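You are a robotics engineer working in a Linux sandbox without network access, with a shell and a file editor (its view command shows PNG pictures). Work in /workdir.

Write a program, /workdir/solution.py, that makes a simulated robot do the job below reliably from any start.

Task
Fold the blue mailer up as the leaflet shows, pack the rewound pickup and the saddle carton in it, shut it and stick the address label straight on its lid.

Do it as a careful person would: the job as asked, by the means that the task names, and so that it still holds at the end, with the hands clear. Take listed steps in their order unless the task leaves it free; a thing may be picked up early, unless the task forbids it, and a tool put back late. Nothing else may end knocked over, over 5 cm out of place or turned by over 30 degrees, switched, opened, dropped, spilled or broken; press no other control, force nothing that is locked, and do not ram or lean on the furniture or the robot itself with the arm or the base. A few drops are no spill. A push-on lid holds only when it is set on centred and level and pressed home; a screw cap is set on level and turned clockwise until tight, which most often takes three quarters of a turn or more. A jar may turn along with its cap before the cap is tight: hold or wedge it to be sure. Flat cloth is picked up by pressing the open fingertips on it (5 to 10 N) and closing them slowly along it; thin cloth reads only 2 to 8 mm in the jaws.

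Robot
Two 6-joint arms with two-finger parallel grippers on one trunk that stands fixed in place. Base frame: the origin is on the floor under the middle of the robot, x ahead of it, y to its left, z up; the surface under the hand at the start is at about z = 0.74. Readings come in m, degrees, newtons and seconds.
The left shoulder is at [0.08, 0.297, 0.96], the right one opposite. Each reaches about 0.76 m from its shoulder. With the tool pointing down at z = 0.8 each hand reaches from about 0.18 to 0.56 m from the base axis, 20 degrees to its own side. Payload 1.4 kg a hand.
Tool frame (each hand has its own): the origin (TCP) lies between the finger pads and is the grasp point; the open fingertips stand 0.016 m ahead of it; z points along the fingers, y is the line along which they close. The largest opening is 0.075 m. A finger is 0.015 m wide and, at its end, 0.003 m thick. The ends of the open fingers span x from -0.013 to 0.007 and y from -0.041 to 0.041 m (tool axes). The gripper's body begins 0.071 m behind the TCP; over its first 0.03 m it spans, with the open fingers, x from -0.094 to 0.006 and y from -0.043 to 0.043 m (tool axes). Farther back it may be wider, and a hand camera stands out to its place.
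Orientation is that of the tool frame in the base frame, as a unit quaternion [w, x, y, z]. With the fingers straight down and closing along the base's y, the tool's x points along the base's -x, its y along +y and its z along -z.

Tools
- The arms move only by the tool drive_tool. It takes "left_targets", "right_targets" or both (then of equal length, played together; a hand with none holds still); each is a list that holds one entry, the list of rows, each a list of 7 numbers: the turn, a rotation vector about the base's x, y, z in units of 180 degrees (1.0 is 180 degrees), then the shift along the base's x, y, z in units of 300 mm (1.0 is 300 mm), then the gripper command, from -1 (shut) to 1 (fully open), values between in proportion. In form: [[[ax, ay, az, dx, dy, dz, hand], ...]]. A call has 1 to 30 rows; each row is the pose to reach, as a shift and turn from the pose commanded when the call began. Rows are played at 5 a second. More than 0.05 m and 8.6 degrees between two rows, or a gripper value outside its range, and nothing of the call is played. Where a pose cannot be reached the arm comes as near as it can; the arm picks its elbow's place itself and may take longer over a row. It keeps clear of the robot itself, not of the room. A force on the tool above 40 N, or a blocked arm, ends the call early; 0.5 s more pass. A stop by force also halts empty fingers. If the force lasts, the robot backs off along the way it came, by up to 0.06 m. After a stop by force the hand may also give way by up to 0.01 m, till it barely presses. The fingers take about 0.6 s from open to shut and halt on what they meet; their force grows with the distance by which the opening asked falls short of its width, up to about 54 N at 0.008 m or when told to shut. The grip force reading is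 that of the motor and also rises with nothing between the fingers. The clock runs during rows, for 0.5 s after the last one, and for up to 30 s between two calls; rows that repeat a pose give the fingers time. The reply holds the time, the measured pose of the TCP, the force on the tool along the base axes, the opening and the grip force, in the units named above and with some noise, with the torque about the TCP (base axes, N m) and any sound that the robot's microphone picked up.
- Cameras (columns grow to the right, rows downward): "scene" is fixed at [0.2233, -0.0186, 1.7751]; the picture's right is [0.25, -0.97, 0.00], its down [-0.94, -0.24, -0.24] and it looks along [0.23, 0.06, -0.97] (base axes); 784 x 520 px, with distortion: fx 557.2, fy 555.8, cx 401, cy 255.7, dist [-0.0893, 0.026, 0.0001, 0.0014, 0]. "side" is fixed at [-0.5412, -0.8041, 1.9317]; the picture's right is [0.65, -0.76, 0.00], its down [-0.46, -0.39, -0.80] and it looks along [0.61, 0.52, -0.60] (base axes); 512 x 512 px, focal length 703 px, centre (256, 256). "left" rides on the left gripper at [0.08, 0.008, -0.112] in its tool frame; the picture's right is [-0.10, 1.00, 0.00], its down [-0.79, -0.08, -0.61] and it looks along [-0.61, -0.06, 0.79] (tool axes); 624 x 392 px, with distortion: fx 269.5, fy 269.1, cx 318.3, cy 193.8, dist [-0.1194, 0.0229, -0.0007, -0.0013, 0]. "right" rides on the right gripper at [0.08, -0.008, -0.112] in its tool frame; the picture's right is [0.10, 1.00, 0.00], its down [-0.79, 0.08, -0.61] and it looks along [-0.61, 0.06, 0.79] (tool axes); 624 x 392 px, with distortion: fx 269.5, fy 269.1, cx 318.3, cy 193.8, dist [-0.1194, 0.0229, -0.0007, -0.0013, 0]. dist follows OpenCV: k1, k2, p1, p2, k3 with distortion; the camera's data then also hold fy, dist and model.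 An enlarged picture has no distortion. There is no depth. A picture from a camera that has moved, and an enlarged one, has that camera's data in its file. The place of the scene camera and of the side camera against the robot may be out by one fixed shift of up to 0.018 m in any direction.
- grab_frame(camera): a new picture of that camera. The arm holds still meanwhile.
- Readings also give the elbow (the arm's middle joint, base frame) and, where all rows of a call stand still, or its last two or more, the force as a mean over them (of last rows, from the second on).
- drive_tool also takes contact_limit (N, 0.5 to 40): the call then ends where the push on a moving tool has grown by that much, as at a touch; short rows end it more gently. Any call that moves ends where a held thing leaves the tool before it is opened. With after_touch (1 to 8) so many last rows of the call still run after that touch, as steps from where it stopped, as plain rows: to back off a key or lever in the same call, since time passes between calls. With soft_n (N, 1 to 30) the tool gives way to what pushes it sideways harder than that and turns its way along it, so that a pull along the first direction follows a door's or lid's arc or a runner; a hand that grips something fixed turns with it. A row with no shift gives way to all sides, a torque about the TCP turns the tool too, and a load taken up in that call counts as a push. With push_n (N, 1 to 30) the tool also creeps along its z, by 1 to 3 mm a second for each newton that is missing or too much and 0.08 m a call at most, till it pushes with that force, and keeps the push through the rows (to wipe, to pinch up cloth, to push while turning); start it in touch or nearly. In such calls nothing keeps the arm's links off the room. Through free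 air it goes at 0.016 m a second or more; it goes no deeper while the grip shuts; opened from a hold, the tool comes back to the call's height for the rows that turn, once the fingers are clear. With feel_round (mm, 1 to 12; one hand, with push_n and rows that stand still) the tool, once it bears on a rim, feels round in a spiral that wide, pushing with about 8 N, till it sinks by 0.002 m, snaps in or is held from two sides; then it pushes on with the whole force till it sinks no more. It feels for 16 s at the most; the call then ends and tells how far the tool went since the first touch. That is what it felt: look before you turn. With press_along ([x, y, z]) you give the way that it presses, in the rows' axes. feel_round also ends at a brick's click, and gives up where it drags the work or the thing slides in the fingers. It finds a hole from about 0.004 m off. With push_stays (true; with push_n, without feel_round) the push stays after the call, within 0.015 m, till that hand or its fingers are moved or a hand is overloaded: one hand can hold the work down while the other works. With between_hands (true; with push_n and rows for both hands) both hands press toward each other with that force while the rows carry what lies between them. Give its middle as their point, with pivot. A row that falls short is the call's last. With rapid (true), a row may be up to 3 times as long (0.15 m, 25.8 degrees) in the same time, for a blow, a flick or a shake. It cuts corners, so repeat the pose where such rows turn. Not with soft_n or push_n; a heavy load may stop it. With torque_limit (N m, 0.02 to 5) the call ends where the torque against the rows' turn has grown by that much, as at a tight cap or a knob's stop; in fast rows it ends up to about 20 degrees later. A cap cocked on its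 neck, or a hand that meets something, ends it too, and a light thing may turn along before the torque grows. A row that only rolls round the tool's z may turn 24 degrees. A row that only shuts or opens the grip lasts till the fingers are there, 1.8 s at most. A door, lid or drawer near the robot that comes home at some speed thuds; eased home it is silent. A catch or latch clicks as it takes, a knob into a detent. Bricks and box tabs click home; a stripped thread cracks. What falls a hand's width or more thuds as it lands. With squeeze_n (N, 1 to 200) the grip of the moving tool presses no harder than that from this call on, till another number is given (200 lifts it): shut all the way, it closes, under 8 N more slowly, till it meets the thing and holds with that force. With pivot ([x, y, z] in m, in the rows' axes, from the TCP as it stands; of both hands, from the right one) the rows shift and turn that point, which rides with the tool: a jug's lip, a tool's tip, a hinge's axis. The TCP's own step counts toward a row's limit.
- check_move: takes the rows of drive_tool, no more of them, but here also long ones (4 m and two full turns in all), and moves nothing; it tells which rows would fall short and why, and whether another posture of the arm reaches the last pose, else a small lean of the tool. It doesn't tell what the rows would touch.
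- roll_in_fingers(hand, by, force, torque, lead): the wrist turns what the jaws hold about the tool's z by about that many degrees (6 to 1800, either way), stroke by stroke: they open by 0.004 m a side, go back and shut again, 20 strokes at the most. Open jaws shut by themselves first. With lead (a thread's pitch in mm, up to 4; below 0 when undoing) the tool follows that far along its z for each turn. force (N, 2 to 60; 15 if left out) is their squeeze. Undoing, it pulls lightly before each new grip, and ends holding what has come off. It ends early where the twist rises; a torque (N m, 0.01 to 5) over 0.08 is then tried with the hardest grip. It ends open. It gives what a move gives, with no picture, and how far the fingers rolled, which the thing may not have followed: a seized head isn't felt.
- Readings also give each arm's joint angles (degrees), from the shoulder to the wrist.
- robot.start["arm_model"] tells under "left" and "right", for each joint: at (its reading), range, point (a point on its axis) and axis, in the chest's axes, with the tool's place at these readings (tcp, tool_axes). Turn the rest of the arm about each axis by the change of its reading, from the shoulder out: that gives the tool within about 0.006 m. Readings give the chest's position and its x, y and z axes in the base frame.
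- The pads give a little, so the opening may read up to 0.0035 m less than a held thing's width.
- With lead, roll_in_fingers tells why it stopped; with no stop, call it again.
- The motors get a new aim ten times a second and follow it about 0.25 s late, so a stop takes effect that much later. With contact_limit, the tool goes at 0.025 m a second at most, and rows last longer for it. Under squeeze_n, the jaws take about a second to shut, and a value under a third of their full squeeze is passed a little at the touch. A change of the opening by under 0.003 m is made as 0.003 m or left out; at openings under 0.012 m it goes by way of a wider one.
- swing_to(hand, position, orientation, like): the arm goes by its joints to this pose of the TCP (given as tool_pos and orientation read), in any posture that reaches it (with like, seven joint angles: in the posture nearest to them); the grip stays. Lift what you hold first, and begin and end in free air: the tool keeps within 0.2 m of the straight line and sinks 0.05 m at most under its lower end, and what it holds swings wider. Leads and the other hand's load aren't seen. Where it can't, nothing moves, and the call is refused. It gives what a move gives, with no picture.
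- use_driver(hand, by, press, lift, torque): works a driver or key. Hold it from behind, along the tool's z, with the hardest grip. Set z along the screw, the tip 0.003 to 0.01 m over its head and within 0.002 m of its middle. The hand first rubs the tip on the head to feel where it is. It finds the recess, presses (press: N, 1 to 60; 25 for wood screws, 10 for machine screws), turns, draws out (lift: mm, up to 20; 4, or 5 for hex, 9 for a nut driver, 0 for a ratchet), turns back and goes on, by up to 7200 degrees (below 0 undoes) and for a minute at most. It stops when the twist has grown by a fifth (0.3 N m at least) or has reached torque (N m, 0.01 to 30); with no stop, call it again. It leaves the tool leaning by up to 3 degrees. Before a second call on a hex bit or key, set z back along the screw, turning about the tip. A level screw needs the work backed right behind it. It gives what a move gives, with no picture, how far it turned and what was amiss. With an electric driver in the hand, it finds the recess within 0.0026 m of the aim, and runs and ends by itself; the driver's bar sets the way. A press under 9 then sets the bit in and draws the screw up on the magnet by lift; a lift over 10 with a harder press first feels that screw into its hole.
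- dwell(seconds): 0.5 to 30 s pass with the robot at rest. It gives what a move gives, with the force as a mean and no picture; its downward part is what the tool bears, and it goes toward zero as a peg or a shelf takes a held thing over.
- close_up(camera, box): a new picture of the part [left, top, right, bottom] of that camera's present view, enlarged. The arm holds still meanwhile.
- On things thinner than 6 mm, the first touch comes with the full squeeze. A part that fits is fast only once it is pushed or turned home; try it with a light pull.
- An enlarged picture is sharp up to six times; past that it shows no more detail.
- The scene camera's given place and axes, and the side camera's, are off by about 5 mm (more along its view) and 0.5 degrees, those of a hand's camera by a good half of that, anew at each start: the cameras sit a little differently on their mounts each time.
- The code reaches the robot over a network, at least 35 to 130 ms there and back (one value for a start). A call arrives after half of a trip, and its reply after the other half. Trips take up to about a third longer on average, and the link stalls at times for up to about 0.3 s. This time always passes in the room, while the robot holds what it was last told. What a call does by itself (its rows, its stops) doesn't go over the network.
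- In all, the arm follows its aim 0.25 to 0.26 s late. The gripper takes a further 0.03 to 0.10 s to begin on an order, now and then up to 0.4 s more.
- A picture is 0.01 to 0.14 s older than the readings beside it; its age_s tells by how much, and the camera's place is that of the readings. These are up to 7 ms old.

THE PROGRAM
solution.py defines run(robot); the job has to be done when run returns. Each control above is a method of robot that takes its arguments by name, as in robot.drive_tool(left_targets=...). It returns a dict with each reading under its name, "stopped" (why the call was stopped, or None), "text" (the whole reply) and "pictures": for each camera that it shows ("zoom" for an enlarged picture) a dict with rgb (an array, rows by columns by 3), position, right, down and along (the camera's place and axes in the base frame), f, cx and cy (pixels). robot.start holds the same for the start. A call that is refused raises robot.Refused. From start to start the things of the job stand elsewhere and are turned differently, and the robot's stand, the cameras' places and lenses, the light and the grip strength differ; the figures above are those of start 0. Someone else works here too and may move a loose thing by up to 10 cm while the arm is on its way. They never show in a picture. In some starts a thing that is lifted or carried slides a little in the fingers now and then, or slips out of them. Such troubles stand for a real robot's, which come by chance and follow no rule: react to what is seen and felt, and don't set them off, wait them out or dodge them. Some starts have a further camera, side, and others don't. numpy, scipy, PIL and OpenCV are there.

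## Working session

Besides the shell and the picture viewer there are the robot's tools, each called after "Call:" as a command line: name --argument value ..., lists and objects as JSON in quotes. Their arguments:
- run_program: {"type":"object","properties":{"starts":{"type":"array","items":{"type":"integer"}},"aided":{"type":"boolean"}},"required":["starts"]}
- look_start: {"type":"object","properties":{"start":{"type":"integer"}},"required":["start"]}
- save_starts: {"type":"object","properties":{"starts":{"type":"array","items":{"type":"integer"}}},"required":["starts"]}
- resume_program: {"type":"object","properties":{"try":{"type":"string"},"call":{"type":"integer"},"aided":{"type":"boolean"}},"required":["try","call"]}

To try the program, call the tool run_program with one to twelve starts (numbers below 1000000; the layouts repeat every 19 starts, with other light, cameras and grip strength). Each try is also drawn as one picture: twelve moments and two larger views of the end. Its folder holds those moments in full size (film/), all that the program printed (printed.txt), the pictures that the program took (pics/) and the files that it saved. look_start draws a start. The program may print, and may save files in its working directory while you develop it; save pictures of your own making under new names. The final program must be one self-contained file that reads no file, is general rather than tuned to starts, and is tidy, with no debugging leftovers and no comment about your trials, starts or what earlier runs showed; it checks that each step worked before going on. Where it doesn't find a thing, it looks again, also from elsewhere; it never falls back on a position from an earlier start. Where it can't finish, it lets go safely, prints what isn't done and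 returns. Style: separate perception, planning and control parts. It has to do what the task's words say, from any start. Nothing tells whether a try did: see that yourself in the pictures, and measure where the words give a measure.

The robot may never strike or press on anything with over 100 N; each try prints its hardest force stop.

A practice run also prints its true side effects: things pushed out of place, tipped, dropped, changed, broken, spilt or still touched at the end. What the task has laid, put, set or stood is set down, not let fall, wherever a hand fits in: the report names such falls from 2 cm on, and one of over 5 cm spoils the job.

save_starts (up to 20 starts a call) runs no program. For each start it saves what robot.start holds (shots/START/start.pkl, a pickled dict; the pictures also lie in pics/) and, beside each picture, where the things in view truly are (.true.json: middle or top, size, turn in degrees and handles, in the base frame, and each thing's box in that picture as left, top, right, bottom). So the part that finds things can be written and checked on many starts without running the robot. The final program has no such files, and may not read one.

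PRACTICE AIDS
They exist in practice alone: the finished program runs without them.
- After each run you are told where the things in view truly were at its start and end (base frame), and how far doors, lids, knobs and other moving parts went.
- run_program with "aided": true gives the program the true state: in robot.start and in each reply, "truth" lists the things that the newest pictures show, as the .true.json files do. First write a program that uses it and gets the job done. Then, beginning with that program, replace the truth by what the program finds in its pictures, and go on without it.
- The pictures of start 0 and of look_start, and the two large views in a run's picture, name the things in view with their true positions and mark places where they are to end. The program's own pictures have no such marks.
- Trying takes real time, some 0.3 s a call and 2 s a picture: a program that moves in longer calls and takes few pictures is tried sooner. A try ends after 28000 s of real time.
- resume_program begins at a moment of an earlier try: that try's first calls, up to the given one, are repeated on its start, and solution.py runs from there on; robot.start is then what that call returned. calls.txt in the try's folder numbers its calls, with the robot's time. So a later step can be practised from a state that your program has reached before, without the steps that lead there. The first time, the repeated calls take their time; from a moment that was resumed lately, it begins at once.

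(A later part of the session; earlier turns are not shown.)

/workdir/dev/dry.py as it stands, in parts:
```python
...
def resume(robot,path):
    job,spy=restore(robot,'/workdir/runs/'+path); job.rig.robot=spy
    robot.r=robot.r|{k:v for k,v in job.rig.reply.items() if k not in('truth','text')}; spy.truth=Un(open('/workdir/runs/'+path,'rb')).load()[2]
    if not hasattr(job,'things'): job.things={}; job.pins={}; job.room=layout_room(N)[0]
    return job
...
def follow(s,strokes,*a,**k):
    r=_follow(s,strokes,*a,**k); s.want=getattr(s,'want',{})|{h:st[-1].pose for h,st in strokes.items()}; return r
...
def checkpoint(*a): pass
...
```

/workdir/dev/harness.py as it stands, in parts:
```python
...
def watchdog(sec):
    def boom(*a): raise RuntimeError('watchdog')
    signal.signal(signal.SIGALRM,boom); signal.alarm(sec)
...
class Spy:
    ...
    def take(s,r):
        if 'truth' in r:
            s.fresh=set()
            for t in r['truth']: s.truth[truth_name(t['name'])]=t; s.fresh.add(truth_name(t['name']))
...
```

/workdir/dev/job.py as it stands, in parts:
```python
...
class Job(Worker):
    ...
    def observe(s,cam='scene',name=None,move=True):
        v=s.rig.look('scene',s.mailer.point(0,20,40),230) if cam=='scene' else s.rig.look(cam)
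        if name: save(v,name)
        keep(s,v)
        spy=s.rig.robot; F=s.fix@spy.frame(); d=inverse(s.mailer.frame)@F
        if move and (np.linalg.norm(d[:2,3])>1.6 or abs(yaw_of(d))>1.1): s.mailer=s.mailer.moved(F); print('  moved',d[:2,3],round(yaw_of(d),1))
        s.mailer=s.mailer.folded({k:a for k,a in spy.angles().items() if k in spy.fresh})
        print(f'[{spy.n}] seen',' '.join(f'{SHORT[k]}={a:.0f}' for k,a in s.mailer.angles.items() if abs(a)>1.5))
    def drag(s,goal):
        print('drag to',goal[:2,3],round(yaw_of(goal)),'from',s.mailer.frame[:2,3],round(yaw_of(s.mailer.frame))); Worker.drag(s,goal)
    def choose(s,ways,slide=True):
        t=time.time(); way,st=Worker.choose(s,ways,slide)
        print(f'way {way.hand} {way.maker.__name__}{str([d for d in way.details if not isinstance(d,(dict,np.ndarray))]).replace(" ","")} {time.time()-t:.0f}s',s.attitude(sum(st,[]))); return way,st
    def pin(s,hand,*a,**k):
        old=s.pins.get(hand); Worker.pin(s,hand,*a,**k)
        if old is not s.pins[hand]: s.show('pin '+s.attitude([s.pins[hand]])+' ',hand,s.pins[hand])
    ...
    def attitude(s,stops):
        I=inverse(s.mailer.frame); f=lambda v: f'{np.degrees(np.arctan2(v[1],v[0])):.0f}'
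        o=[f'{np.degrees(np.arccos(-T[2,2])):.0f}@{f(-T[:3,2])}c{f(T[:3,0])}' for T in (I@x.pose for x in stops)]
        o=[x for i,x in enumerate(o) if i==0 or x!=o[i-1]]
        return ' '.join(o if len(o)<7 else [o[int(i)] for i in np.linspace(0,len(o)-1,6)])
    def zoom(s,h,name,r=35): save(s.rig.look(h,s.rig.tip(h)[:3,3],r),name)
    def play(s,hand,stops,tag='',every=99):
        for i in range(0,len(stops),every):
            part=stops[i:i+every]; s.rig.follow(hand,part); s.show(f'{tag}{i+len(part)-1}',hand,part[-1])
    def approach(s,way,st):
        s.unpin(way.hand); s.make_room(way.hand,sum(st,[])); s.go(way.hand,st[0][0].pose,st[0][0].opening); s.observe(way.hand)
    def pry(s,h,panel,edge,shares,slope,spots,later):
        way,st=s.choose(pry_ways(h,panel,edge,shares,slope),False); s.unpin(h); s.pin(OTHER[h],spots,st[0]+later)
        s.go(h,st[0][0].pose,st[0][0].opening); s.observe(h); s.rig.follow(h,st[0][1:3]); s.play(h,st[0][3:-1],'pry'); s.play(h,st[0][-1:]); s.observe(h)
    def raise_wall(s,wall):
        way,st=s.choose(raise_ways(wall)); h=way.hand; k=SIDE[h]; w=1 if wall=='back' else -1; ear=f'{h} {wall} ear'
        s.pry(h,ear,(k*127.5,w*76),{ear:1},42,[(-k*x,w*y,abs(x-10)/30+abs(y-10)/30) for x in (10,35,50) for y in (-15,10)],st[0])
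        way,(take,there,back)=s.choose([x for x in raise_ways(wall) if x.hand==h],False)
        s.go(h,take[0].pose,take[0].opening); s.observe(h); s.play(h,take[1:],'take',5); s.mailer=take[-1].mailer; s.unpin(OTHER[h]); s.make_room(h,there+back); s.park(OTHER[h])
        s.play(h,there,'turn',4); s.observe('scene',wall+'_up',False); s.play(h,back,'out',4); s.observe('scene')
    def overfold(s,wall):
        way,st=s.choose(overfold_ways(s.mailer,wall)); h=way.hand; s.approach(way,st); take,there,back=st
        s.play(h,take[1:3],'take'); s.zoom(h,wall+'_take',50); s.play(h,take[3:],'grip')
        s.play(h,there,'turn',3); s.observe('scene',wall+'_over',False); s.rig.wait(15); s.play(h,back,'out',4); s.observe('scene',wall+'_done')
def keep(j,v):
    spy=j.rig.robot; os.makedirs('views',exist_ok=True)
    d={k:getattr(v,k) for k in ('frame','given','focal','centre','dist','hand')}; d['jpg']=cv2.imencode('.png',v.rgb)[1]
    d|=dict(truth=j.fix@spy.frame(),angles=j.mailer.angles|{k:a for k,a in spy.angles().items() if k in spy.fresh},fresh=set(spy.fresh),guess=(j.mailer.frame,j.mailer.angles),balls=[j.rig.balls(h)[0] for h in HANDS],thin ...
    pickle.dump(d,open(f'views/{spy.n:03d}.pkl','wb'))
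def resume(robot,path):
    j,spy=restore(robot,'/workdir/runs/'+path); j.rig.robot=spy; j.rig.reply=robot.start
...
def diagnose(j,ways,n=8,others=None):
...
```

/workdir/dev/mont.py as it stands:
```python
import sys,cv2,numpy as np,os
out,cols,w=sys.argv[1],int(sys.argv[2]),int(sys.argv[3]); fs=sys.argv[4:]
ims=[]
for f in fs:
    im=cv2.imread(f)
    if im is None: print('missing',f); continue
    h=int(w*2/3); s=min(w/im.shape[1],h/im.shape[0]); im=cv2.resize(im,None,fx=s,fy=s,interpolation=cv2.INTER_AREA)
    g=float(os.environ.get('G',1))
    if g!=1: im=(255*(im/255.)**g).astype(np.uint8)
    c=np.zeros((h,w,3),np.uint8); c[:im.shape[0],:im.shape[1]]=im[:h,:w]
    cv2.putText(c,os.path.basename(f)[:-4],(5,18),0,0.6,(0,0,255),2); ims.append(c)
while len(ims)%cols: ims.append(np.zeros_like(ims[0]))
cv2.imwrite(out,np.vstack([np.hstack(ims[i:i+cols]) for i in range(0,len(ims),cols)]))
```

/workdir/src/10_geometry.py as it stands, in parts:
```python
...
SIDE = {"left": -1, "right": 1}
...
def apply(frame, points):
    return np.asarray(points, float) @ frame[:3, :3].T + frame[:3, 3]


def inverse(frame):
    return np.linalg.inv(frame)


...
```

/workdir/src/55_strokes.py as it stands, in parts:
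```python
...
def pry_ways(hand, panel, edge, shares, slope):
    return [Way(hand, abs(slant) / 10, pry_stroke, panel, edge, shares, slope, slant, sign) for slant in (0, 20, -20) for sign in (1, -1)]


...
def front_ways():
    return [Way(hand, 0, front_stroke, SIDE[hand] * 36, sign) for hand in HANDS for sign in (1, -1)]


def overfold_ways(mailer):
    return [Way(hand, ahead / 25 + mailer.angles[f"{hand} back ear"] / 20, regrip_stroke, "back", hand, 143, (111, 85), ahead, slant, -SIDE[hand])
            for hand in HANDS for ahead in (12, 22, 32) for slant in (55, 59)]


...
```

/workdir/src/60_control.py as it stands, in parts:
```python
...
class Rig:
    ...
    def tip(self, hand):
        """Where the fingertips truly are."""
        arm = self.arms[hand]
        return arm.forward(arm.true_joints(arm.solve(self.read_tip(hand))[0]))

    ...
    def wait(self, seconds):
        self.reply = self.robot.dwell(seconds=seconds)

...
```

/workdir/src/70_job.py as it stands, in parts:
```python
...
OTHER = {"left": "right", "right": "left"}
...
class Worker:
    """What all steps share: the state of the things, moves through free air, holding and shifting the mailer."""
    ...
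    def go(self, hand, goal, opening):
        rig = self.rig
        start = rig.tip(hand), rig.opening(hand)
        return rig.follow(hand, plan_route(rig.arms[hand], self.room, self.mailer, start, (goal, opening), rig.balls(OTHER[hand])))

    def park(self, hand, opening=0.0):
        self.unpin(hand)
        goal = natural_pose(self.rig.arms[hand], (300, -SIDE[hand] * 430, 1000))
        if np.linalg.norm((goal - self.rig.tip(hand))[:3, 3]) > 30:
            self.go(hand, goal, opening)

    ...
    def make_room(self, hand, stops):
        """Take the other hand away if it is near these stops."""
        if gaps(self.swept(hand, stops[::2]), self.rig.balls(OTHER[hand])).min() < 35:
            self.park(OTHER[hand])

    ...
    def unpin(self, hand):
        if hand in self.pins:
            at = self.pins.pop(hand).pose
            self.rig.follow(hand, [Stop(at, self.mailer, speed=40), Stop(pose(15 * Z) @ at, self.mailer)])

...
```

```bash
cd /workdir && cat dev/harness.py dev/fake.py dev/dry.py dev/mk.sh dev/out.sh dev/e20.py dev/b1.py dev/sv.py; sed -n 1,200p dev/cal.py | head -90
```

```text
# ---------------- dev harness
import signal, pickle, os, time, json
np.set_printoptions(precision=1, suppress=True, linewidth=200)
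def watchdog(sec):
    def boom(*a): raise RuntimeError('watchdog')
    signal.signal(signal.SIGALRM,boom); signal.alarm(sec)
SHORT={n:''.join(w[0] for w in n.split()) if ' ' in n else n for n in CREASES}
def truth_name(n):
    return n.replace('blue mailer ','').replace('wall top','top').replace(' wall','').replace('lid wing','wing').replace(' flap','')
class Spy:
    def __init__(s,robot):
        s.robot=robot; s.start=robot.start; s.n=0; s.truth={}; s.fresh=set(); s.take(robot.start); s.Refused=getattr(robot,'Refused',Exception); s.hist=[]
    def take(s,r):
        if 'truth' in r:
            s.fresh=set()
            for t in r['truth']: s.truth[truth_name(t['name'])]=t; s.fresh.add(truth_name(t['name']))
    def __getattr__(s,k):
        f=getattr(s.robot,k)
        def call(**kw):
            r=f(**kw); s.n+=1; s.take(r)
            if k!='check_move':
                extra=[l for l in r['text'].split('\n') if not l.startswith(('time','left_','right_','chest','left joints','right joints','taken')) and 'f, cx' not in l]
                if r['stopped'] or extra: print(f'  !![{s.n}]',r['stopped'],[e[:170] for e in extra])
            return r
        return call
    def frame(s):
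        t=s.truth['blue mailer']; return flat_pose(t['centre'][0]*1000,t['centre'][1]*1000,t['yaw'],TABLE)
    def angles(s): return {k:t['now'] for k,t in s.truth.items() if 'now' in t and k in CREASES}
def rep(rig,M,tag=''):
    s=rig.robot; I=inverse(M); o=f'[{s.n}] {tag:9s}'
    for h in HANDS:
        t=rig.tip(h)
        if t[2,3]<880: o+=f' {h[0]}{np.round((I@t)[:3,3]).astype(int)}e{I[:3,:3]@(t-rig.aim(h))[:3,3]}F{I[:3,:3]@rig.force(h)}'.replace('  ',' ')
    if 'blue mailer' in s.truth:
        m=s.truth['blue mailer']; o+=f' M{np.round(apply(I,np.array(m["centre"])*1000)).astype(int)}y{wrap(m["yaw"]-yaw_of(M)):.0f}t{m["tilt"]}'
    print(o,' '.join(f'{SHORT[k]}{"=" if k in s.fresh else "~"}{a:.0f}' for k,a in s.angles().items() if abs(a)>0.9))
def save(view,name): cv2.imwrite(name+'.jpg',view.rgb[:,:,::-1])
def checkpoint(obj,rig,name):
    spy=rig.robot; rig.robot=None; rig.reply={k:v for k,v in rig.reply.items() if k!='pictures'}
    sg=rig.calibration.sightings; rig.calibration.sightings=[]
    with open(f'ck_{name}.pkl','wb') as f: Pk(f).dump((obj,spy.n,spy.truth))
    rig.robot=spy; rig.calibration.sightings=sg; print(f'CHECKPOINT {name} call {spy.n}')
class Pk(pickle.Pickler):
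    def persistent_id(s,o):
        if isinstance(o,type) and globals().get(o.__name__) is o and o.__module__ not in ('builtins',) and not o.__module__.startswith(('scipy','numpy')): return o.__name__
    def reducer_override(s,o):
        c=type(o)
        if globals().get(c.__name__) is c and not c.__module__.startswith(('scipy','numpy','builtins')):
            import copyreg; return copyreg._reconstructor,(c,object,None),o.__dict__
        return NotImplemented
class Un(pickle.Unpickler):
    def persistent_load(s,n): return globals()[n]
def restore(robot,path):
    obj,n,truth=Un(open(path,'rb')).load(); spy=Spy(robot); spy.n=n; spy.truth=truth|spy.truth; return obj,spy
def tool(M,p,lean,cam):
    z=-unit(lean); x=np.asarray(cam,float); x=unit(x-z*(x@z))
    return M@pose(p,np.c_[x,np.cross(z,x),z])
class Fake:
    """Perfect tracking, no physics, no pictures."""
    def __init__(s,n):
        import glob
        s.start=pickle.load(open(f'/workdir/shots/{n}/start.pkl','rb')); t={}
        for f in glob.glob(f'/workdir/shots/{n}/pics/*.true.json'):
            d=json.load(open(f))
            for x in (d if isinstance(d,list) else d.get('things',d)): t[x['name']]=x
        s.start['truth']=list(t.values()); s.r={k:v for k,v in s.start.items() if k not in('pictures','truth')}; s.r['text']='time'; s.rows=0
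    def drive_tool(s,**kw):
        for h in HANDS:
            if h+'_targets' in kw:
                rows=np.array(kw[h+'_targets'][0]); s.rows+=len(rows); r=rows[-1]; w,x,y,z=s.r[h+'_orientation']
                q=(Rotation.from_rotvec(r[:3]*np.pi)*Rotation.from_quat([x,y,z,w])).as_quat()
                s.r=s.r|{h+'_orientation':[q[3],*q[:3]],h+'_tool_pos':np.array(s.r[h+'_tool_pos'])+r[3:6]*.3,h+'_opening':(r[6]+1)*.0375}
        return s.r
    def dwell(s,seconds): s.rows+=5*seconds; return s.r
def fake_job(n):
    j=Job(Fake(n)); j.mailer=Mailer(j.rig.robot.frame()); j.fix=np.eye(4); j.truth_blocks()
    for h in HANDS: j.park(h)
    return j
import sys
exec(open('/workdir/solution.py').read()); exec(open('/workdir/dev/fake.py').read()); exec(open('/workdir/dev/sv.py').read())
os.makedirs('/tmp/dry',exist_ok=True); os.chdir('/tmp/dry'); N=int(sys.argv[1])
def resume(robot,path):
    job,spy=restore(robot,'/workdir/runs/'+path); job.rig.robot=spy
    robot.r=robot.r|{k:v for k,v in job.rig.reply.items() if k not in('truth','text')}; spy.truth=Un(open('/workdir/runs/'+path,'rb')).load()[2]
    if not hasattr(job,'things'): job.things={}; job.pins={}; job.room=layout_room(N)[0]
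    return job
Job.zoom=Job.show=Job.observe=lambda *a,**k:None
def _play(s,hand,stops,tag="",every=1,**k): s.rig.follow(hand,stops); s.mailer=stops[-1].mailer
Job.play=_play
Rig.tip=lambda s,h: s.want[h] if h in getattr(s,'want',{}) else s.read_tip(h)
_follow=Rig.follow_together
def follow(s,strokes,*a,**k):
    r=_follow(s,strokes,*a,**k); s.want=getattr(s,'want',{})|{h:st[-1].pose for h,st in strokes.items()}; return r
Rig.follow_together=follow
def checkpoint(*a): pass
f=Fake(N); run(f); print('sim s',f.rows/5)
#!/bin/bash
cd /workdir; cat src/*.py dev/harness.py dev/job.py "$@" > solution.py; python3 -m py_compile solution.py; date +%T
#!/bin/bash
cd /workdir; n=$(ls -d runs/* | tail -1 | cut -c1-8); for d in ${n}_*; do echo "== $d"; cut -c1-${1:-250} $d/printed.txt | tail -${2:-70}; done; date +%T
def run(robot):
    watchdog(1500)
    j=resume(robot,'027_start6/ck_cal.pkl'); rig=j.rig; spy=rig.robot
    j.raise_wall('back'); checkpoint(j,j.rig,'b1')
    j.raise_wall('front'); checkpoint(j,j.rig,'f1')
    j.overfold('front'); checkpoint(j,j.rig,'f2')
    j.overfold('back'); checkpoint(j,j.rig,'b2')
import sys
exec(open('/workdir/solution.py').read()); exec(open('/workdir/dev/fake.py').read()); exec(open('/workdir/dev/sv.py').read())
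P=lambda F:f'{F[0,3]:.0f},{F[1,3]:.0f},{yaw_of(F):.0f}'
steps=[lambda m:raise_ways('back'),lambda m:raise_ways('front'),lambda m:overfold_ways(m,'front'),lambda m:overfold_ways(m,'back')]
class W(Worker):
    def grip_and_turn(s,way,hold):
        c,_,st=best_way(s.rig.arms,s.room,s.mailer,[way]); m=st[-1][-1].mailer
        s.o+=f' {"" if hold else "slide "}{way.hand[0]}{"" if np.allclose(m.frame,s.mailer.frame) else " "+P(m.frame)} {c:.1f}'; s.mailer=m
for n in map(int,sys.argv[1:]):
    j=W(Fake(10)); j.room,j.mailer=layout_room(n); j.o=f'{n}:'; t=time.time()
    if os.environ.get('NOITEMS'): j.room=j.room.without(ITEMS)
    try:
        for i in range(4): j.o+=' |'; j.grip_and_turn(j.way_for(*steps[i:]),1)
    except Trouble as e: j.o+=f' {e}'
    print(j.o,f'{time.time()-t:.0f}s',flush=True)
# dev: survey of all layouts from truth (+leaflet/edges by pictures where known)
def layout_room(n):
    R=pickle.load(open('/workdir/dev/rooms.pkl','rb'))[n]
    return Room({k:obstacle(k,F) for k,F in R['things'].items()},*R['edges']),Mailer(R['mailer'])
CALIBRATION_POSES = [(0, 0, 0, 0, 170), (25, 30, 80, -30, 110), (-20, -30, 70, 30, 120), (30, -25, -20, 0, 100),
                     (-15, 30, -70, 20, 120), (20, 0, -100, -20, 130), (-25, 0, 20, 40, 90), (35, 10, 110, 0, 90)]
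OTHER={'left':'right','right':'left'}
class Job:
    def __init__(s,robot):
        s.rig=Rig(Spy(robot)); s.room=Room(); s.mailer=Mailer(pose((300,0,TABLE))); s.pinned={}
    def go(s,hand,goal,opening):
        rig=s.rig; t=time.time()
        route=plan_route(rig.arms[hand],s.room,s.mailer,(rig.tip(hand),rig.opening(hand)),(goal,opening),rig.balls(OTHER[hand]))
        if time.time()-t>1.5: print('route',round(time.time()-t,1))
        return rig.follow(hand,route)
    def park(s,hand,opening=0): s.go(hand,natural_pose(s.rig.arms[hand],(300,-SIDE[hand]*430,1000)),opening)
    def calibrate(s):
        rig=s.rig; cal=rig.calibration
        for h in HANDS: s.park(h,75)
        v=rig.look('scene'); blank,edges=read_blank(v,(330,0),240,np.arange(-150,-29,3))
        v=rig.look('scene',apply(blank,(0,60,0)),260); blank,edges=read_blank(v,blank[:2,3],9,[yaw_of(blank)]); cal.sightings.append((v,edges))
        s.mailer=Mailer(blank); s.scene0=rig.look('scene')
        for h in HANDS:
            arm=rig.arms[h]
            for pitch,side,roll,x,z in CALIBRATION_POSES:
                for k in np.arange(1,0,-0.1):
                    p=apply(blank,(x,30,z+40*(1-k))); p[0]=max(p[0],300+40*(1-k))
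                    T=natural_pose(arm,p,k*pitch,k*side*SIDE[h],k*roll*SIDE[h]); q,slack=arm.solve(T); c=arm.balls(q[None],75)
                    if slack>4 and s.room.slack(c,s.mailer)[0]>8 and (c[0,:,2]-BALL_RADII).min()>TABLE+60: break
                else: print('skip'); continue
                s.go(h,T,75); v=rig.look(h)
                cal.fingertips[h]+=[(v,*f) for f in open_fingertips(v)]
                got=read_blank(v,blank[:2,3],45,yaw_of(blank)+np.arange(-8,9,2))
                if got is None: print('none'); continue
                cal.sightings.append((v,got[1]))
            s.park(h)
        t=time.time(); blank=cal.solve(blank); s.mailer=Mailer(blank); s.fix=blank@inverse(rig.robot.frame())
        print('cal',[round(float(np.std(edge_errors(v,e,blank,cal.camera_frame(v)))),1) for v,e in cal.sightings])
        for h in HANDS:
            print(h,np.degrees(rig.arms[h].zero_error),cal.mounts[h]); cal.fingertips[h]=[]
        print(cal.mounts['scene'],blank[:2,3],yaw_of(blank),'truth',(inverse(blank)@rig.robot.frame())[:2,3],yaw_of(inverse(blank)@rig.robot.frame()))
    def truth_blocks(s):
        T=s.rig.robot.truth
        for n in ('rewound pickup','saddle carton'):
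            t=T[n]; s.room.blocks[n]=Block(s.fix@flat_pose(*np.array(t['centre'][:2])*1000,t['yaw'],748),np.array(t['size'])*1000)
        t=T['address label']; s.room.blocks['feeder']=Block(s.fix@flat_pose(*np.array(t['centre'][:2])*1000,t['yaw'],777.5)@pose((0,30.7,0)),(120,142,75))
    def sync(s,cam='scene',name=None,move=True):
        v=s.rig.look('scene',s.mailer.point(0,20,40),230) if cam=='scene' else s.rig.look(cam)
        if name: save(v,name)
        spy=s.rig.robot; F=s.fix@spy.frame(); d=inverse(s.mailer.frame)@F
        if move and (np.linalg.norm(d[:2,3])>1.6 or abs(yaw_of(d))>1.1): s.mailer=s.mailer.moved(F); print('  moved',d[:2,3],round(yaw_of(d),1))
        s.mailer=s.mailer.folded({k:a for k,a in spy.angles().items() if k in spy.fresh})
    def show(s,tag,hand,stop=None):
        rig=s.rig; spy=rig.robot; I=inverse(s.mailer.frame); T=I@rig.tip(hand); m=I@s.fix@spy.frame()
        e=I[:3,:3]@(rig.tip(hand)-stop.pose)[:3,3] if stop else ''
        print(f'[{spy.n}] {tag:8s}{hand[0]}{np.round(T[:3,3]).astype(int)} e{e} F{I[:3,:3]@rig.force(hand)} M{np.round(m[:2,3]).astype(int)}y{yaw_of(m):.0f}t{spy.truth["blue mailer"]["tilt"]}'.replace('  ',' ').replace('[ ','['),
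              ' '.join(f'{SHORT[k]}={a:.0f}' for k,a in spy.angles().items() if k in spy.fresh and abs(a-s.mailer.angles[k])>1.5))
    def attitude(s,stops):
        I=inverse(s.mailer.frame); f=lambda v: f'{np.degrees(np.arctan2(v[1],v[0])):.0f}'
        o=[f'{np.degrees(np.arccos(-T[2,2])):.0f}@{f(-T[:3,2])}c{f(T[:3,0])}' for T in (I@x.pose for x in stops)]
        return ' '.join(x if i==0 or x!=o[i-1] else '.' for i,x in enumerate(o))
    def unpin(s,hand):
        if hand in s.pinned:
            p=s.pinned.pop(hand); s.rig.follow(hand,[Stop(p.pose,s.mailer,p.opening,speed=40),Stop(pose(15*Z)@p.pose,s.mailer,p.opening)])
    def prepare(s,hand,stops,pin):
        rig=s.rig; arm=rig.arms[hand]; o=OTHER[hand]; t=time.time(); s.unpin(hand)
        c=plan_stroke(arm,s.room,stops)
        if not np.isfinite(c): why(arm,s.room,stops); raise Trouble('no stroke')
        swept=arm.balls(arm.solve(np.array([x.pose for x in stops]))[0],np.array([x.opening for x in stops]))
        pc=plan_pin(rig.arms[o],s.room,pin,[x.mailer for x in stops[2::2]],swept[::2]); assert np.isfinite(pc),'no pin'
        print(f'plan {time.time()-t:.1f}s cost {c:.1f}',s.attitude(stops),f'| pin {pc:.1f}',apply(inverse(s.mailer.frame),pin.pose[:3,3]),s.attitude([pin]))
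        old=s.pinned.get(o)
        if old is None or np.abs(old.pose-pin.pose).max()>0.01:
            s.unpin(o)
            if gaps(rig.balls(hand),rig.arms[o].balls(rig.arms[o].solve(pin.pose)[0][None],pin.opening))[0]<25: s.park(hand)
            s.go(o,pose(15*Z)@pin.pose,pin.opening); rig.follow(o,[Stop(pin.pose,s.mailer,pin.opening,-Z,speed=30),pin]); s.pinned[o]=pin; s.show('pin',o,pin)
        s.go(hand,stops[0].pose,stops[0].opening)
    def best(s,hand,options):
        arm=s.rig.arms[hand]; got=[(plan_stroke(arm,s.room,st[0])+c,k,st) for k,c,st in options]
        print('options',' '.join(f'{k}:{c:.1f}' for c,k,_ in got if np.isfinite(c))); return min(got,key=lambda g:g[0])[2]
    def zoom(s,h,name,r=35): save(s.rig.look(h,s.rig.tip(h)[:3,3],r),name)
    def play(s,hand,stops,tag='',every=1):
        for i in range(0,len(stops),every):
            part=stops[i:i+every]; s.rig.follow(hand,part); s.show(f'{tag}{i+len(part)-1}',hand,part[-1])
def resume(robot,path):
    job,spy=restore(robot,'/workdir/runs/'+path); job.rig.robot=spy; job.rig.reply=robot.start; return job

def why(arm,room,stops,others=None):
    for i,st in enumerate(stops):
        ok=np.flatnonzero(np.isfinite(st.cost)); q,js=arm.solve(st.poses[ok]); g=js>4; o=f'stop {i}: n {len(ok)} joints ok {g.sum()} (best {js.max(initial=-99):.0f})'
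        if g.any():
            b=arm.balls(q[g],st.opening); sl=room.slack(b,st.mailer,st.touch,st.ignore,others); k=sl.argmax(); o+=f' room ok {(sl>-3).sum()} (best {sl.max():.1f})'
            if sl.max()<0:
                c=b[k]; parts={n:st.mailer.distances(c,[n])-BALL_RADII-(CLEAR_IN_TOUCH if n in st.touch else CLEAR) for n in PANELS if n not in st.ignore}
```

View /workdir/start0/pics/000_scene.png

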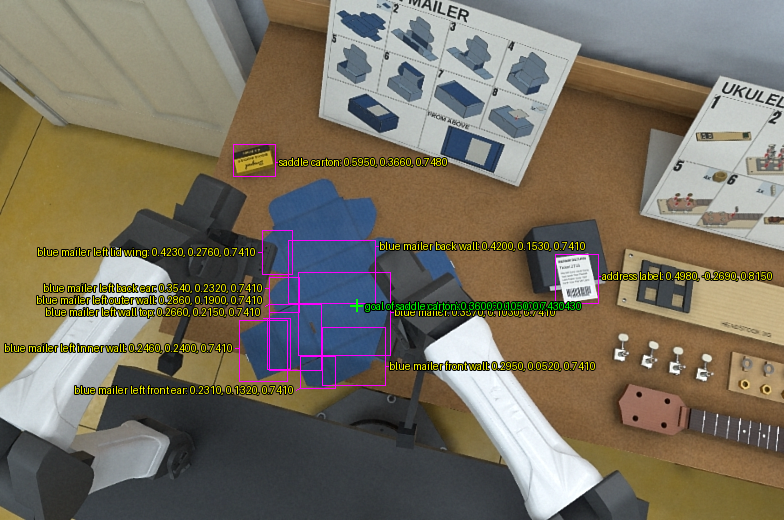

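```bash
cd /workdir && python3 - <<'E'
import re
p='dev/job.py'; s=open(p).read()
a=s.index("    def drag(s,goal):"); b=s.index("    def pin(s,hand")
s=s[:a]+'''    def choose(s,ways):
        t=time.time()
        try: way,st=Worker.choose(s,ways)
        except Trouble: diagnose(s,ways); raise
        print(f'way {way.hand} {way.maker.__name__}{str([d for d in way.details if not isinstance(d,(dict,np.ndarray))]).replace(" ","")} {time.time()-t:.0f}s',s.attitude(sum(st,[]))); return way,st
'''+s[b:]
a=s.index("    def pry(s,h"); b=s.index("def keep(j,v):")
s=s[:a]+'''    def pry(s,h,panel,edge,shares,slope,spots,later):
        way,st=s.choose(pry_ways(h,panel,edge,shares,slope)); s.unpin(h); s.pin(OTHER[h],spots,st[0]+later)
        s.go(h,st[0][0].pose,st[0][0].opening); s.observe(h); s.rig.follow(h,st[0][1:3]); s.play(h,st[0][3:-1],'pry'); s.play(h,st[0][-1:]); s.observe(h)
    def raise_back(s,way):
        way,st=s.choose([way]); h=way.hand; k=SIDE[h]; wall=way.kind; w=1 if wall=='back' else -1; ear=f'{h} {wall} ear'
        s.pry(h,ear,(k*127.5,w*76),{ear:1},42,[(-k*x,w*y,abs(x-10)/30+abs(y-10)/30) for x in (10,35,50) for y in (-15,10)],st[0])
        way,(take,there,back,leave)=s.choose([way])
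        s.go(h,take[0].pose,take[0].opening); s.observe(h); s.play(h,take[1:],'take',5); s.mailer=take[-1].mailer; s.unpin(OTHER[h]); s.make_room(h,there+back); s.park(OTHER[h])
        s.play(h,there,'turn',4); s.observe('scene',wall+'_up',False); s.rig.wait(12); s.play(h,back+leave,'out',4); s.mailer=leave[-1].mailer; s.observe('scene')
    def front(s):
        way,(there,back)=s.choose(front_ways()); h=way.hand; k=SIDE[h]; s.unpin(h)
        s.pin(OTHER[h],[(-k*x,y,abs(x-10)/40+abs(y-15)/40) for x in (10,35,50,65) for y in (15,35)],there+back)
        s.go(h,there[0].pose,there[0].opening); s.observe(h); s.rig.follow(h,there[1:3]); s.play(h,there[3:],'front',2); s.observe('scene','front_over',False)
        s.rig.wait(15); s.play(h,back,'out',3); s.observe('scene','front_done')
    def overfold(s):
        way,st=s.choose(overfold_ways(s.mailer)); h=way.hand; s.unpin(OTHER[h]); s.approach(way,st); take,there,back,leave=st
        s.play(h,take[1:3],'take'); s.zoom(h,'back_take',50); s.play(h,take[3:],'grip')
        s.play(h,there,'turn',3); s.observe('scene','back_over',False); s.rig.wait(15); s.play(h,back+leave,'out',4); s.observe('scene','back_done')
'''+s[b:]
open(p,'w').write(s)
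E
cat > dev/e22.py <<'E'
def run(robot):
    watchdog(1500)
    j=resume(robot,'028_start6/ck_b1.pkl'); rig=j.rig; spy=rig.robot
    j.front(); checkpoint(j,j.rig,'f1')
    j.overfold(); checkpoint(j,j.rig,'b2')
E
dev/mk.sh dev/e22.py && time python3 dev/dry.py 6
```

```text
22:30:56
way right front_stroke[36,-1] 1s 4@-90c-0 12@-90c-0
r ['back', 'right', 143, (111, 85), 32, 55, -1] 17 0=j3:-90 1=j3:-90 2=j3:-90 3=j3:-8 4=feeder:-14b104 5=feeder:-27b104 6=feeder:-38b104
r ['back', 'right', 143, (111, 85), 32, 59, -1] 17 0=j3:-90 1=j3:-90 2=j3:-90 3=j3:-5 4=feeder:-9b104 5=feeder:-23b104 6=feeder:-32b104
l ['back', 'left', 143, (111, 85), 32, 55, 1] 17 0=j5:-31 1=j5:-33 2=j5:-35 3=j5:-38 4=j5:-12 5=j5:-33 6=j5:-31
l ['back', 'left', 143, (111, 85), 32, 59, 1] 17 0=j5:-30 1=j5:-32 2=j5:-34 3=j5:-36 4=j5:-12 5=j5:-34 6=j5:-32
r ['back', 'right', 143, (111, 85), 12, 55, -1] 18 0=j3:-90 1=j3:-90 2=j3:-90 3=j3:-90 4=feeder:-9b74 5=feeder:-18b104 6=feeder:-21b104
r ['back', 'right', 143, (111, 85), 12, 59, -1] 18 0=j3:-90 1=j3:-90 2=j3:-90 3=j3:-90 4=feeder:-5b74 5=feeder:-9b104 6=feeder:-18b104
r ['back', 'right', 143, (111, 85), 22, 55, -1] 18 0=j3:-90 1=j3:-90 2=j3:-90 3=j3:-90 4=feeder:-12b104 5=feeder:-15b104 6=feeder:-27b104
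r ['back', 'right', 143, (111, 85), 22, 59, -1] 18 0=j3:-90 1=j3:-90 2=j3:-90 3=j3:-90 4=feeder:-4b74 5=feeder:-10b104 6=feeder:-23b104Traceback (most recent call last):
  File "/workdir/dev/dry.py", line 18, in <module>
    f=Fake(N); run(f); print('sim s',f.rows/5)
               ~~~^^^
  File "<string>", line 1592, in run
  File "<string>", line 1539, in overfold
  File "<string>", line 1502, in choose
  File "<string>", line 1396, in choose
Trouble: no way to reach the card

real	0m2.682s
user	0m3.673s
sys	0m0.135s
```

```bash
cd /workdir && cat > dev/e22.py <<'E'
def run(robot):
    watchdog(1500)
    j=resume(robot,'028_start6/ck_b1.pkl'); rig=j.rig; spy=rig.robot
    j.front(); checkpoint(j,j.rig,'f1')
E
dev/mk.sh dev/e22.py
```

```text
22:31:27
```

Call:
resume_program --try "028_start6" --call 55 --aided true

```text
start 6: the program ran to its end; ended at 162 s after 16 calls; force stops 0; side effects: ret box is still touched; picture: runs/032_start6/film.png
truly, at the start (base frame, m): blue mailer middle [0.386, -0.112, 0.741], turned -69.0 degrees; rewound pickup middle [0.363, 0.195, 0.748], turned -5.0 degrees; blue mailer inside top [0.39, -0.11, 0.743], turned -69.0 degrees; saddle carton middle [0.483, 0.137, 0.748], turned -30.0 degrees; address label middle [0.448, -0.36, 0.815], turned -127.0 degrees; blue mailer left inner wall middle [0.323, 0.053, 0.741], turned to -0.0 degrees (shut 90.0, open 0.0); blue mailer right front ear middle [0.349, -0.236, 0.741], turned to -0.0 degrees (shut 90.0, open 0.0); blue mailer left wall top middle [0.334, 0.023, 0.741], turned to -0.0 degrees (shut 90.0, open 0.0); blue mailer left outer wall middle [0.346, -0.007, 0.741], turned to -0.0 degrees (shut 90.0, open 0.0); blue mailer front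 wall middle [0.311, -0.141, 0.741], turned to 0.0 degrees (shut 90.0, open 0.0); blue mailer right outer wall middle [0.426, -0.217, 0.741], turned to -0.0 degrees (shut 90.0, open 0.0); blue mailer right wall top middle [0.438, -0.247, 0.741], turned to -0.0 degrees (shut 90.0, open 0.0); blue mailer left back ear middle [0.423, 0.012, 0.741], turned to 0.0 degrees (shut 90.0, open 0.0); blue mailer left front ear middle [0.276, -0.045, 0.741], turned to -0.0 degrees (shut 90.0, open 0.0); blue mailer right inner wall middle [0.449, -0.277, 0.741], turned to -0.0 degrees (shut 90.0, open 0.0); blue mailer right back ear middle [0.497, -0.179, 0.741], turned to 0.0 degrees (shut 90.0, open 0.0)
truly, at the end (base frame, m): blue mailer middle [0.392, -0.119, 0.741], turned -65.0 degrees; rewound pickup middle [0.363, 0.195, 0.748], turned -5.0 degrees; blue mailer inside top [0.396, -0.117, 0.743], turned -65.0 degrees; saddle carton middle [0.483, 0.137, 0.748], turned -30.0 degrees; address label middle [0.448, -0.36, 0.815], turned -127.0 degrees; blue mailer back wall middle [0.458, -0.088, 0.761], turned to 42.1 degrees (shut 90.0, open 0.0); blue mailer left back ear middle [0.41, 0.001, 0.765], turned to 17.4 degrees (shut 90.0, open 0.0); blue mailer front wall middle [0.32, -0.153, 0.742], turned to -0.0 degrees (shut 90.0, open 0.0); blue mailer left outer wall middle [0.344, -0.017, 0.742], turned to 0.1 degrees (shut 90.0, open 0.0); blue mailer lid middle [0.511, -0.063, 0.814], turned to -0.0 degrees (shut 90.0, open 0.0); blue mailer right front ear middle [0.364, -0.245, 0.742], turned to 1.1 degrees (shut 90.0, open 0.0); blue mailer left lid wing middle [0.472, 0.021, 0.814], turned to 0.0 degrees (shut 90.0, open 0.0); blue mailer right back ear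 middle [0.501, -0.181, 0.76], turned to 0.0 degrees (shut 90.0, open 0.0); blue mailer left wall top middle [0.33, 0.012, 0.742], turned to -0.0 degrees (shut 90.0, open 0.0); blue mailer right outer wall middle [0.44, -0.221, 0.742], turned to 0.5 degrees (shut 90.0, open 0.0); blue mailer left front ear middle [0.277, -0.06, 0.742], turned to 1.0 degrees (shut 90.0, open 0.0)
truly, parts that move: blue mailer left inner wall turns from 90 (shut) to 0 (open) degrees: -0 at the start, -0 to -0 on the way, -0 at the end; blue mailer right front ear turns from 90 (shut) to 0 (open) degrees: -0 at the start, -0 to 1.1 on the way, 1.1 at the end; blue mailer left wall top turns from 90 (shut) to 0 (open) degrees: -0 at the start, -0 to -0 on the way, -0 at the end; blue mailer left outer wall turns from 90 (shut) to 0 (open) degrees: -0 at the start, -0 to 0.1 on the way, 0.1 at the end; blue mailer front wall turns from 90 (shut) to 0 (open) degrees: 0 at the start, 0 to 1.3 on the way, -0 at the end; blue mailer right outer wall turns from 90 (shut) to 0 (open) degrees: -0 at the start, -0 to 0.5 on the way, 0.5 at the end; blue mailer right wall top turns from 90 (shut) to 0 (open) degrees: -0 at the start, -0 to 0.2 on the way, 0.2 at the end; blue mailer left back ear turns from 90 (shut) to 0 (open) degrees: 0 at the start, 0 to 17.4 on the way, 17.4 at the end
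way right front_stroke[36,-1] 1s 4@-90c-0 12@-90c-0
[57] pin 36@150c-174  l[-18,35,-1] e[-8,0,-7] F[-1,-1,21] o0.0 M[0,0]y-0t0 
[59] seen back=42 lbe=17
[61] front1 r[32,-42,35] e[-4,39,12] F[1,1,0] o42.8 M[0,0]y-0t0 front=-0/24
[62] front3 r[33,-38,48] e[-3,29,7] F[-1,-4,0] o42.8 M[0,0]y-0t0 front=-0/48
[63] front5 r[33,-20,59] e[-3,28,11] F[0,2,0] o31.8 M[0,0]y-0t0 front=-0/76
[64] front7 r[32,-1,57] e[-4,30,12] F[0,-1,1] o14.4 M[0,0]y-0t0 front=-0/108
[65] front9 r[31,5,36] e[-5,18,3] F[-1,-2,0] o14.4 M[0,0]y-0t0 front=-0/137
[66] front10 r[30,4,29] e[-6,12,0] F[0,-1,1] o14.4 M[0,0]y-0t0 front=-0/145
[67] seen back=42 lbe=17
[69] out2 r[37,-37,46] e[1,3,-2] F[0,2,-1] o17.2 M[0,0]y-0t0 front=-0/95
[70] out4 r[38,-56,73] e[2,-1,-3] F[1,0,-1] o30.4 M[0,0]y-0t0 front=-0/79
[71] seen back=42 lbe=17
CHECKPOINT f1 call 71
```

```bash
cd /workdir && cat > dev/e22.py <<'E'
def run(robot):
    watchdog(1500)
    s=j=resume(robot,'028_start6/ck_b1.pkl'); rig=j.rig; spy=rig.robot
    way,(there,back)=s.choose(front_ways()); h=way.hand; k=SIDE[h]; s.unpin(h)
    s.pin(OTHER[h],[(-k*x,y,abs(x-10)/40+abs(y-15)/40) for x in (10,35,50,65) for y in (15,35)],there+back)
    s.go(h,there[0].pose,there[0].opening); s.observe(h)
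    for i in range(1,5):
        s.play(h,there[i:i+1],f'f{i}_'); s.zoom(h,f'z{i}',50); print(apply(inverse(s.mailer.frame),apply(rig.tip(h),(0,-22,0))),apply(inverse(s.mailer.frame),apply(rig.tip(h),(0,22,0))))
E
dev/mk.sh dev/e22.py
```

```text
22:32:23
```

Call:
resume_program --try "028_start6" --call 55 --aided true

```text
start 6: the program ran to its end; ended at 139 s after 12 calls; force stops 0; side effects: ret box is still touched; picture: runs/033_start6/film.png
truly, at the start (base frame, m): blue mailer middle [0.386, -0.112, 0.741], turned -69.0 degrees; rewound pickup middle [0.363, 0.195, 0.748], turned -5.0 degrees; blue mailer inside top [0.39, -0.11, 0.743], turned -69.0 degrees; saddle carton middle [0.483, 0.137, 0.748], turned -30.0 degrees; address label middle [0.448, -0.36, 0.815], turned -127.0 degrees; blue mailer left inner wall middle [0.323, 0.053, 0.741], turned to -0.0 degrees (shut 90.0, open 0.0); blue mailer right front ear middle [0.349, -0.236, 0.741], turned to -0.0 degrees (shut 90.0, open 0.0); blue mailer left wall top middle [0.334, 0.023, 0.741], turned to -0.0 degrees (shut 90.0, open 0.0); blue mailer left outer wall middle [0.346, -0.007, 0.741], turned to -0.0 degrees (shut 90.0, open 0.0); blue mailer front wall middle [0.311, -0.141, 0.741], turned to 0.0 degrees (shut 90.0, open 0.0); blue mailer right outer wall middle [0.426, -0.217, 0.741], turned to -0.0 degrees (shut 90.0, open 0.0); blue mailer right wall top middle [0.438, -0.247, 0.741], turned to -0.0 degrees (shut 90.0, open 0.0); blue mailer left back ear middle [0.423, 0.012, 0.741], turned to 0.0 degrees (shut 90.0, open 0.0); blue mailer left front ear middle [0.276, -0.045, 0.741], turned to -0.0 degrees (shut 90.0, open 0.0); blue mailer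 right inner wall middle [0.449, -0.277, 0.741], turned to -0.0 degrees (shut 90.0, open 0.0); blue mailer right back ear middle [0.497, -0.179, 0.741], turned to 0.0 degrees (shut 90.0, open 0.0)
truly, at the end (base frame, m): blue mailer middle [0.392, -0.119, 0.741], turned -65.0 degrees; rewound pickup middle [0.363, 0.195, 0.748], turned -5.0 degrees; blue mailer inside top [0.396, -0.117, 0.743], turned -65.0 degrees; saddle carton middle [0.483, 0.137, 0.748], turned -30.0 degrees; address label middle [0.448, -0.36, 0.815], turned -127.0 degrees; blue mailer back wall middle [0.458, -0.088, 0.761], turned to 42.0 degrees (shut 90.0, open 0.0); blue mailer front wall middle [0.32, -0.153, 0.742], turned to -0.0 degrees (shut 90.0, open 0.0); blue mailer left back ear middle [0.41, 0.001, 0.765], turned to 17.4 degrees (shut 90.0, open 0.0); blue mailer right front ear middle [0.364, -0.245, 0.742], turned to 1.1 degrees (shut 90.0, open 0.0); blue mailer left outer wall middle [0.344, -0.017, 0.742], turned to 0.1 degrees (shut 90.0, open 0.0); blue mailer right outer wall middle [0.44, -0.221, 0.742], turned to 0.5 degrees (shut 90.0, open 0.0); blue mailer lid middle [0.511, -0.063, 0.814], turned to 0.0 degrees (shut 90.0, open 0.0); blue mailer left lid wing middle [0.472, 0.021, 0.814], turned to 0.0 degrees (shut 90.0, open 0.0); blue mailer left wall top middle [0.33, 0.012, 0.742], turned to -0.0 degrees (shut 90.0, open 0.0); blue mailer right back ear middle [0.501, -0.181, 0.76], turned to 0.0 degrees (shut 90.0, open 0.0); blue mailer right wall top middle [0.454, -0.25, 0.742], turned to 0.2 degrees (shut 90.0, open 0.0)
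truly, parts that move: blue mailer left inner wall turns from 90 (shut) to 0 (open) degrees: -0 at the start, -0 to -0 on the way, -0 at the end; blue mailer right front ear turns from 90 (shut) to 0 (open) degrees: -0 at the start, -0 to 1.1 on the way, 1.1 at the end; blue mailer left wall top turns from 90 (shut) to 0 (open) degrees: -0 at the start, -0 to -0 on the way, -0 at the end; blue mailer left outer wall turns from 90 (shut) to 0 (open) degrees: -0 at the start, -0 to 0.1 on the way, 0.1 at the end; blue mailer front wall turns from 90 (shut) to 0 (open) degrees: 0 at the start, 0 to 6.5 on the way, -0 at the end; blue mailer right outer wall turns from 90 (shut) to 0 (open) degrees: -0 at the start, -0 to 0.5 on the way, 0.5 at the end; blue mailer right wall top turns from 90 (shut) to 0 (open) degrees: -0 at the start, -0 to 0.2 on the way, 0.2 at the end; blue mailer left back ear turns from 90 (shut) to 0 (open) degrees: 0 at the start, 0 to 17.4 on the way, 17.4 at the end
way right front_stroke[36,-1] 1s 4@-90c-0 12@-90c-0
[57] pin 36@150c-174  l[-19,35,-1] e[-9,0,-8] F[-1,-1,22] o0.0 M[0,0]y-0t0 
[59] seen back=42 lbe=17
[60] f1_0 r[36,-99,1] e[0,-4,0] F[0,-1,4] o42.8 M[0,0]y-0t0 
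[ 36.  -76.7   2.6] [  35.8 -120.6    0.3]
[62] f2_0 r[35,-85,2] e[-1,-1,0] F[-1,-5,3] o43.2 M[0,0]y-0t0 
[ 35.1 -63.3   3.3] [  35.  -107.2    0.6]
[64] f3_0 r[35,-85,9] e[-1,-1,-3] F[1,-5,-2] o43.2 M[0,0]y-0t0 front=6/12
[ 35.  -62.7   9.9] [  35.1 -106.7    7.4]
[66] f4_0 r[32,-41,34] e[-4,39,11] F[-1,-5,1] o42.8 M[0,0]y-0t0 front=-0/24
[ 31.7 -19.7  38.2] [ 32.1 -62.9  29.5]
```

```bash
cd /workdir/runs/033_start6 && G=0.7 python3 ../../dev/mont.py /tmp/m.png 2 600 z1.jpg z2.jpg z3.jpg z4.jpg; grep -n "def front_pry\|pitch" /workdir/dev/e1[0-9].py | head -20
```

```text
(no output)
```

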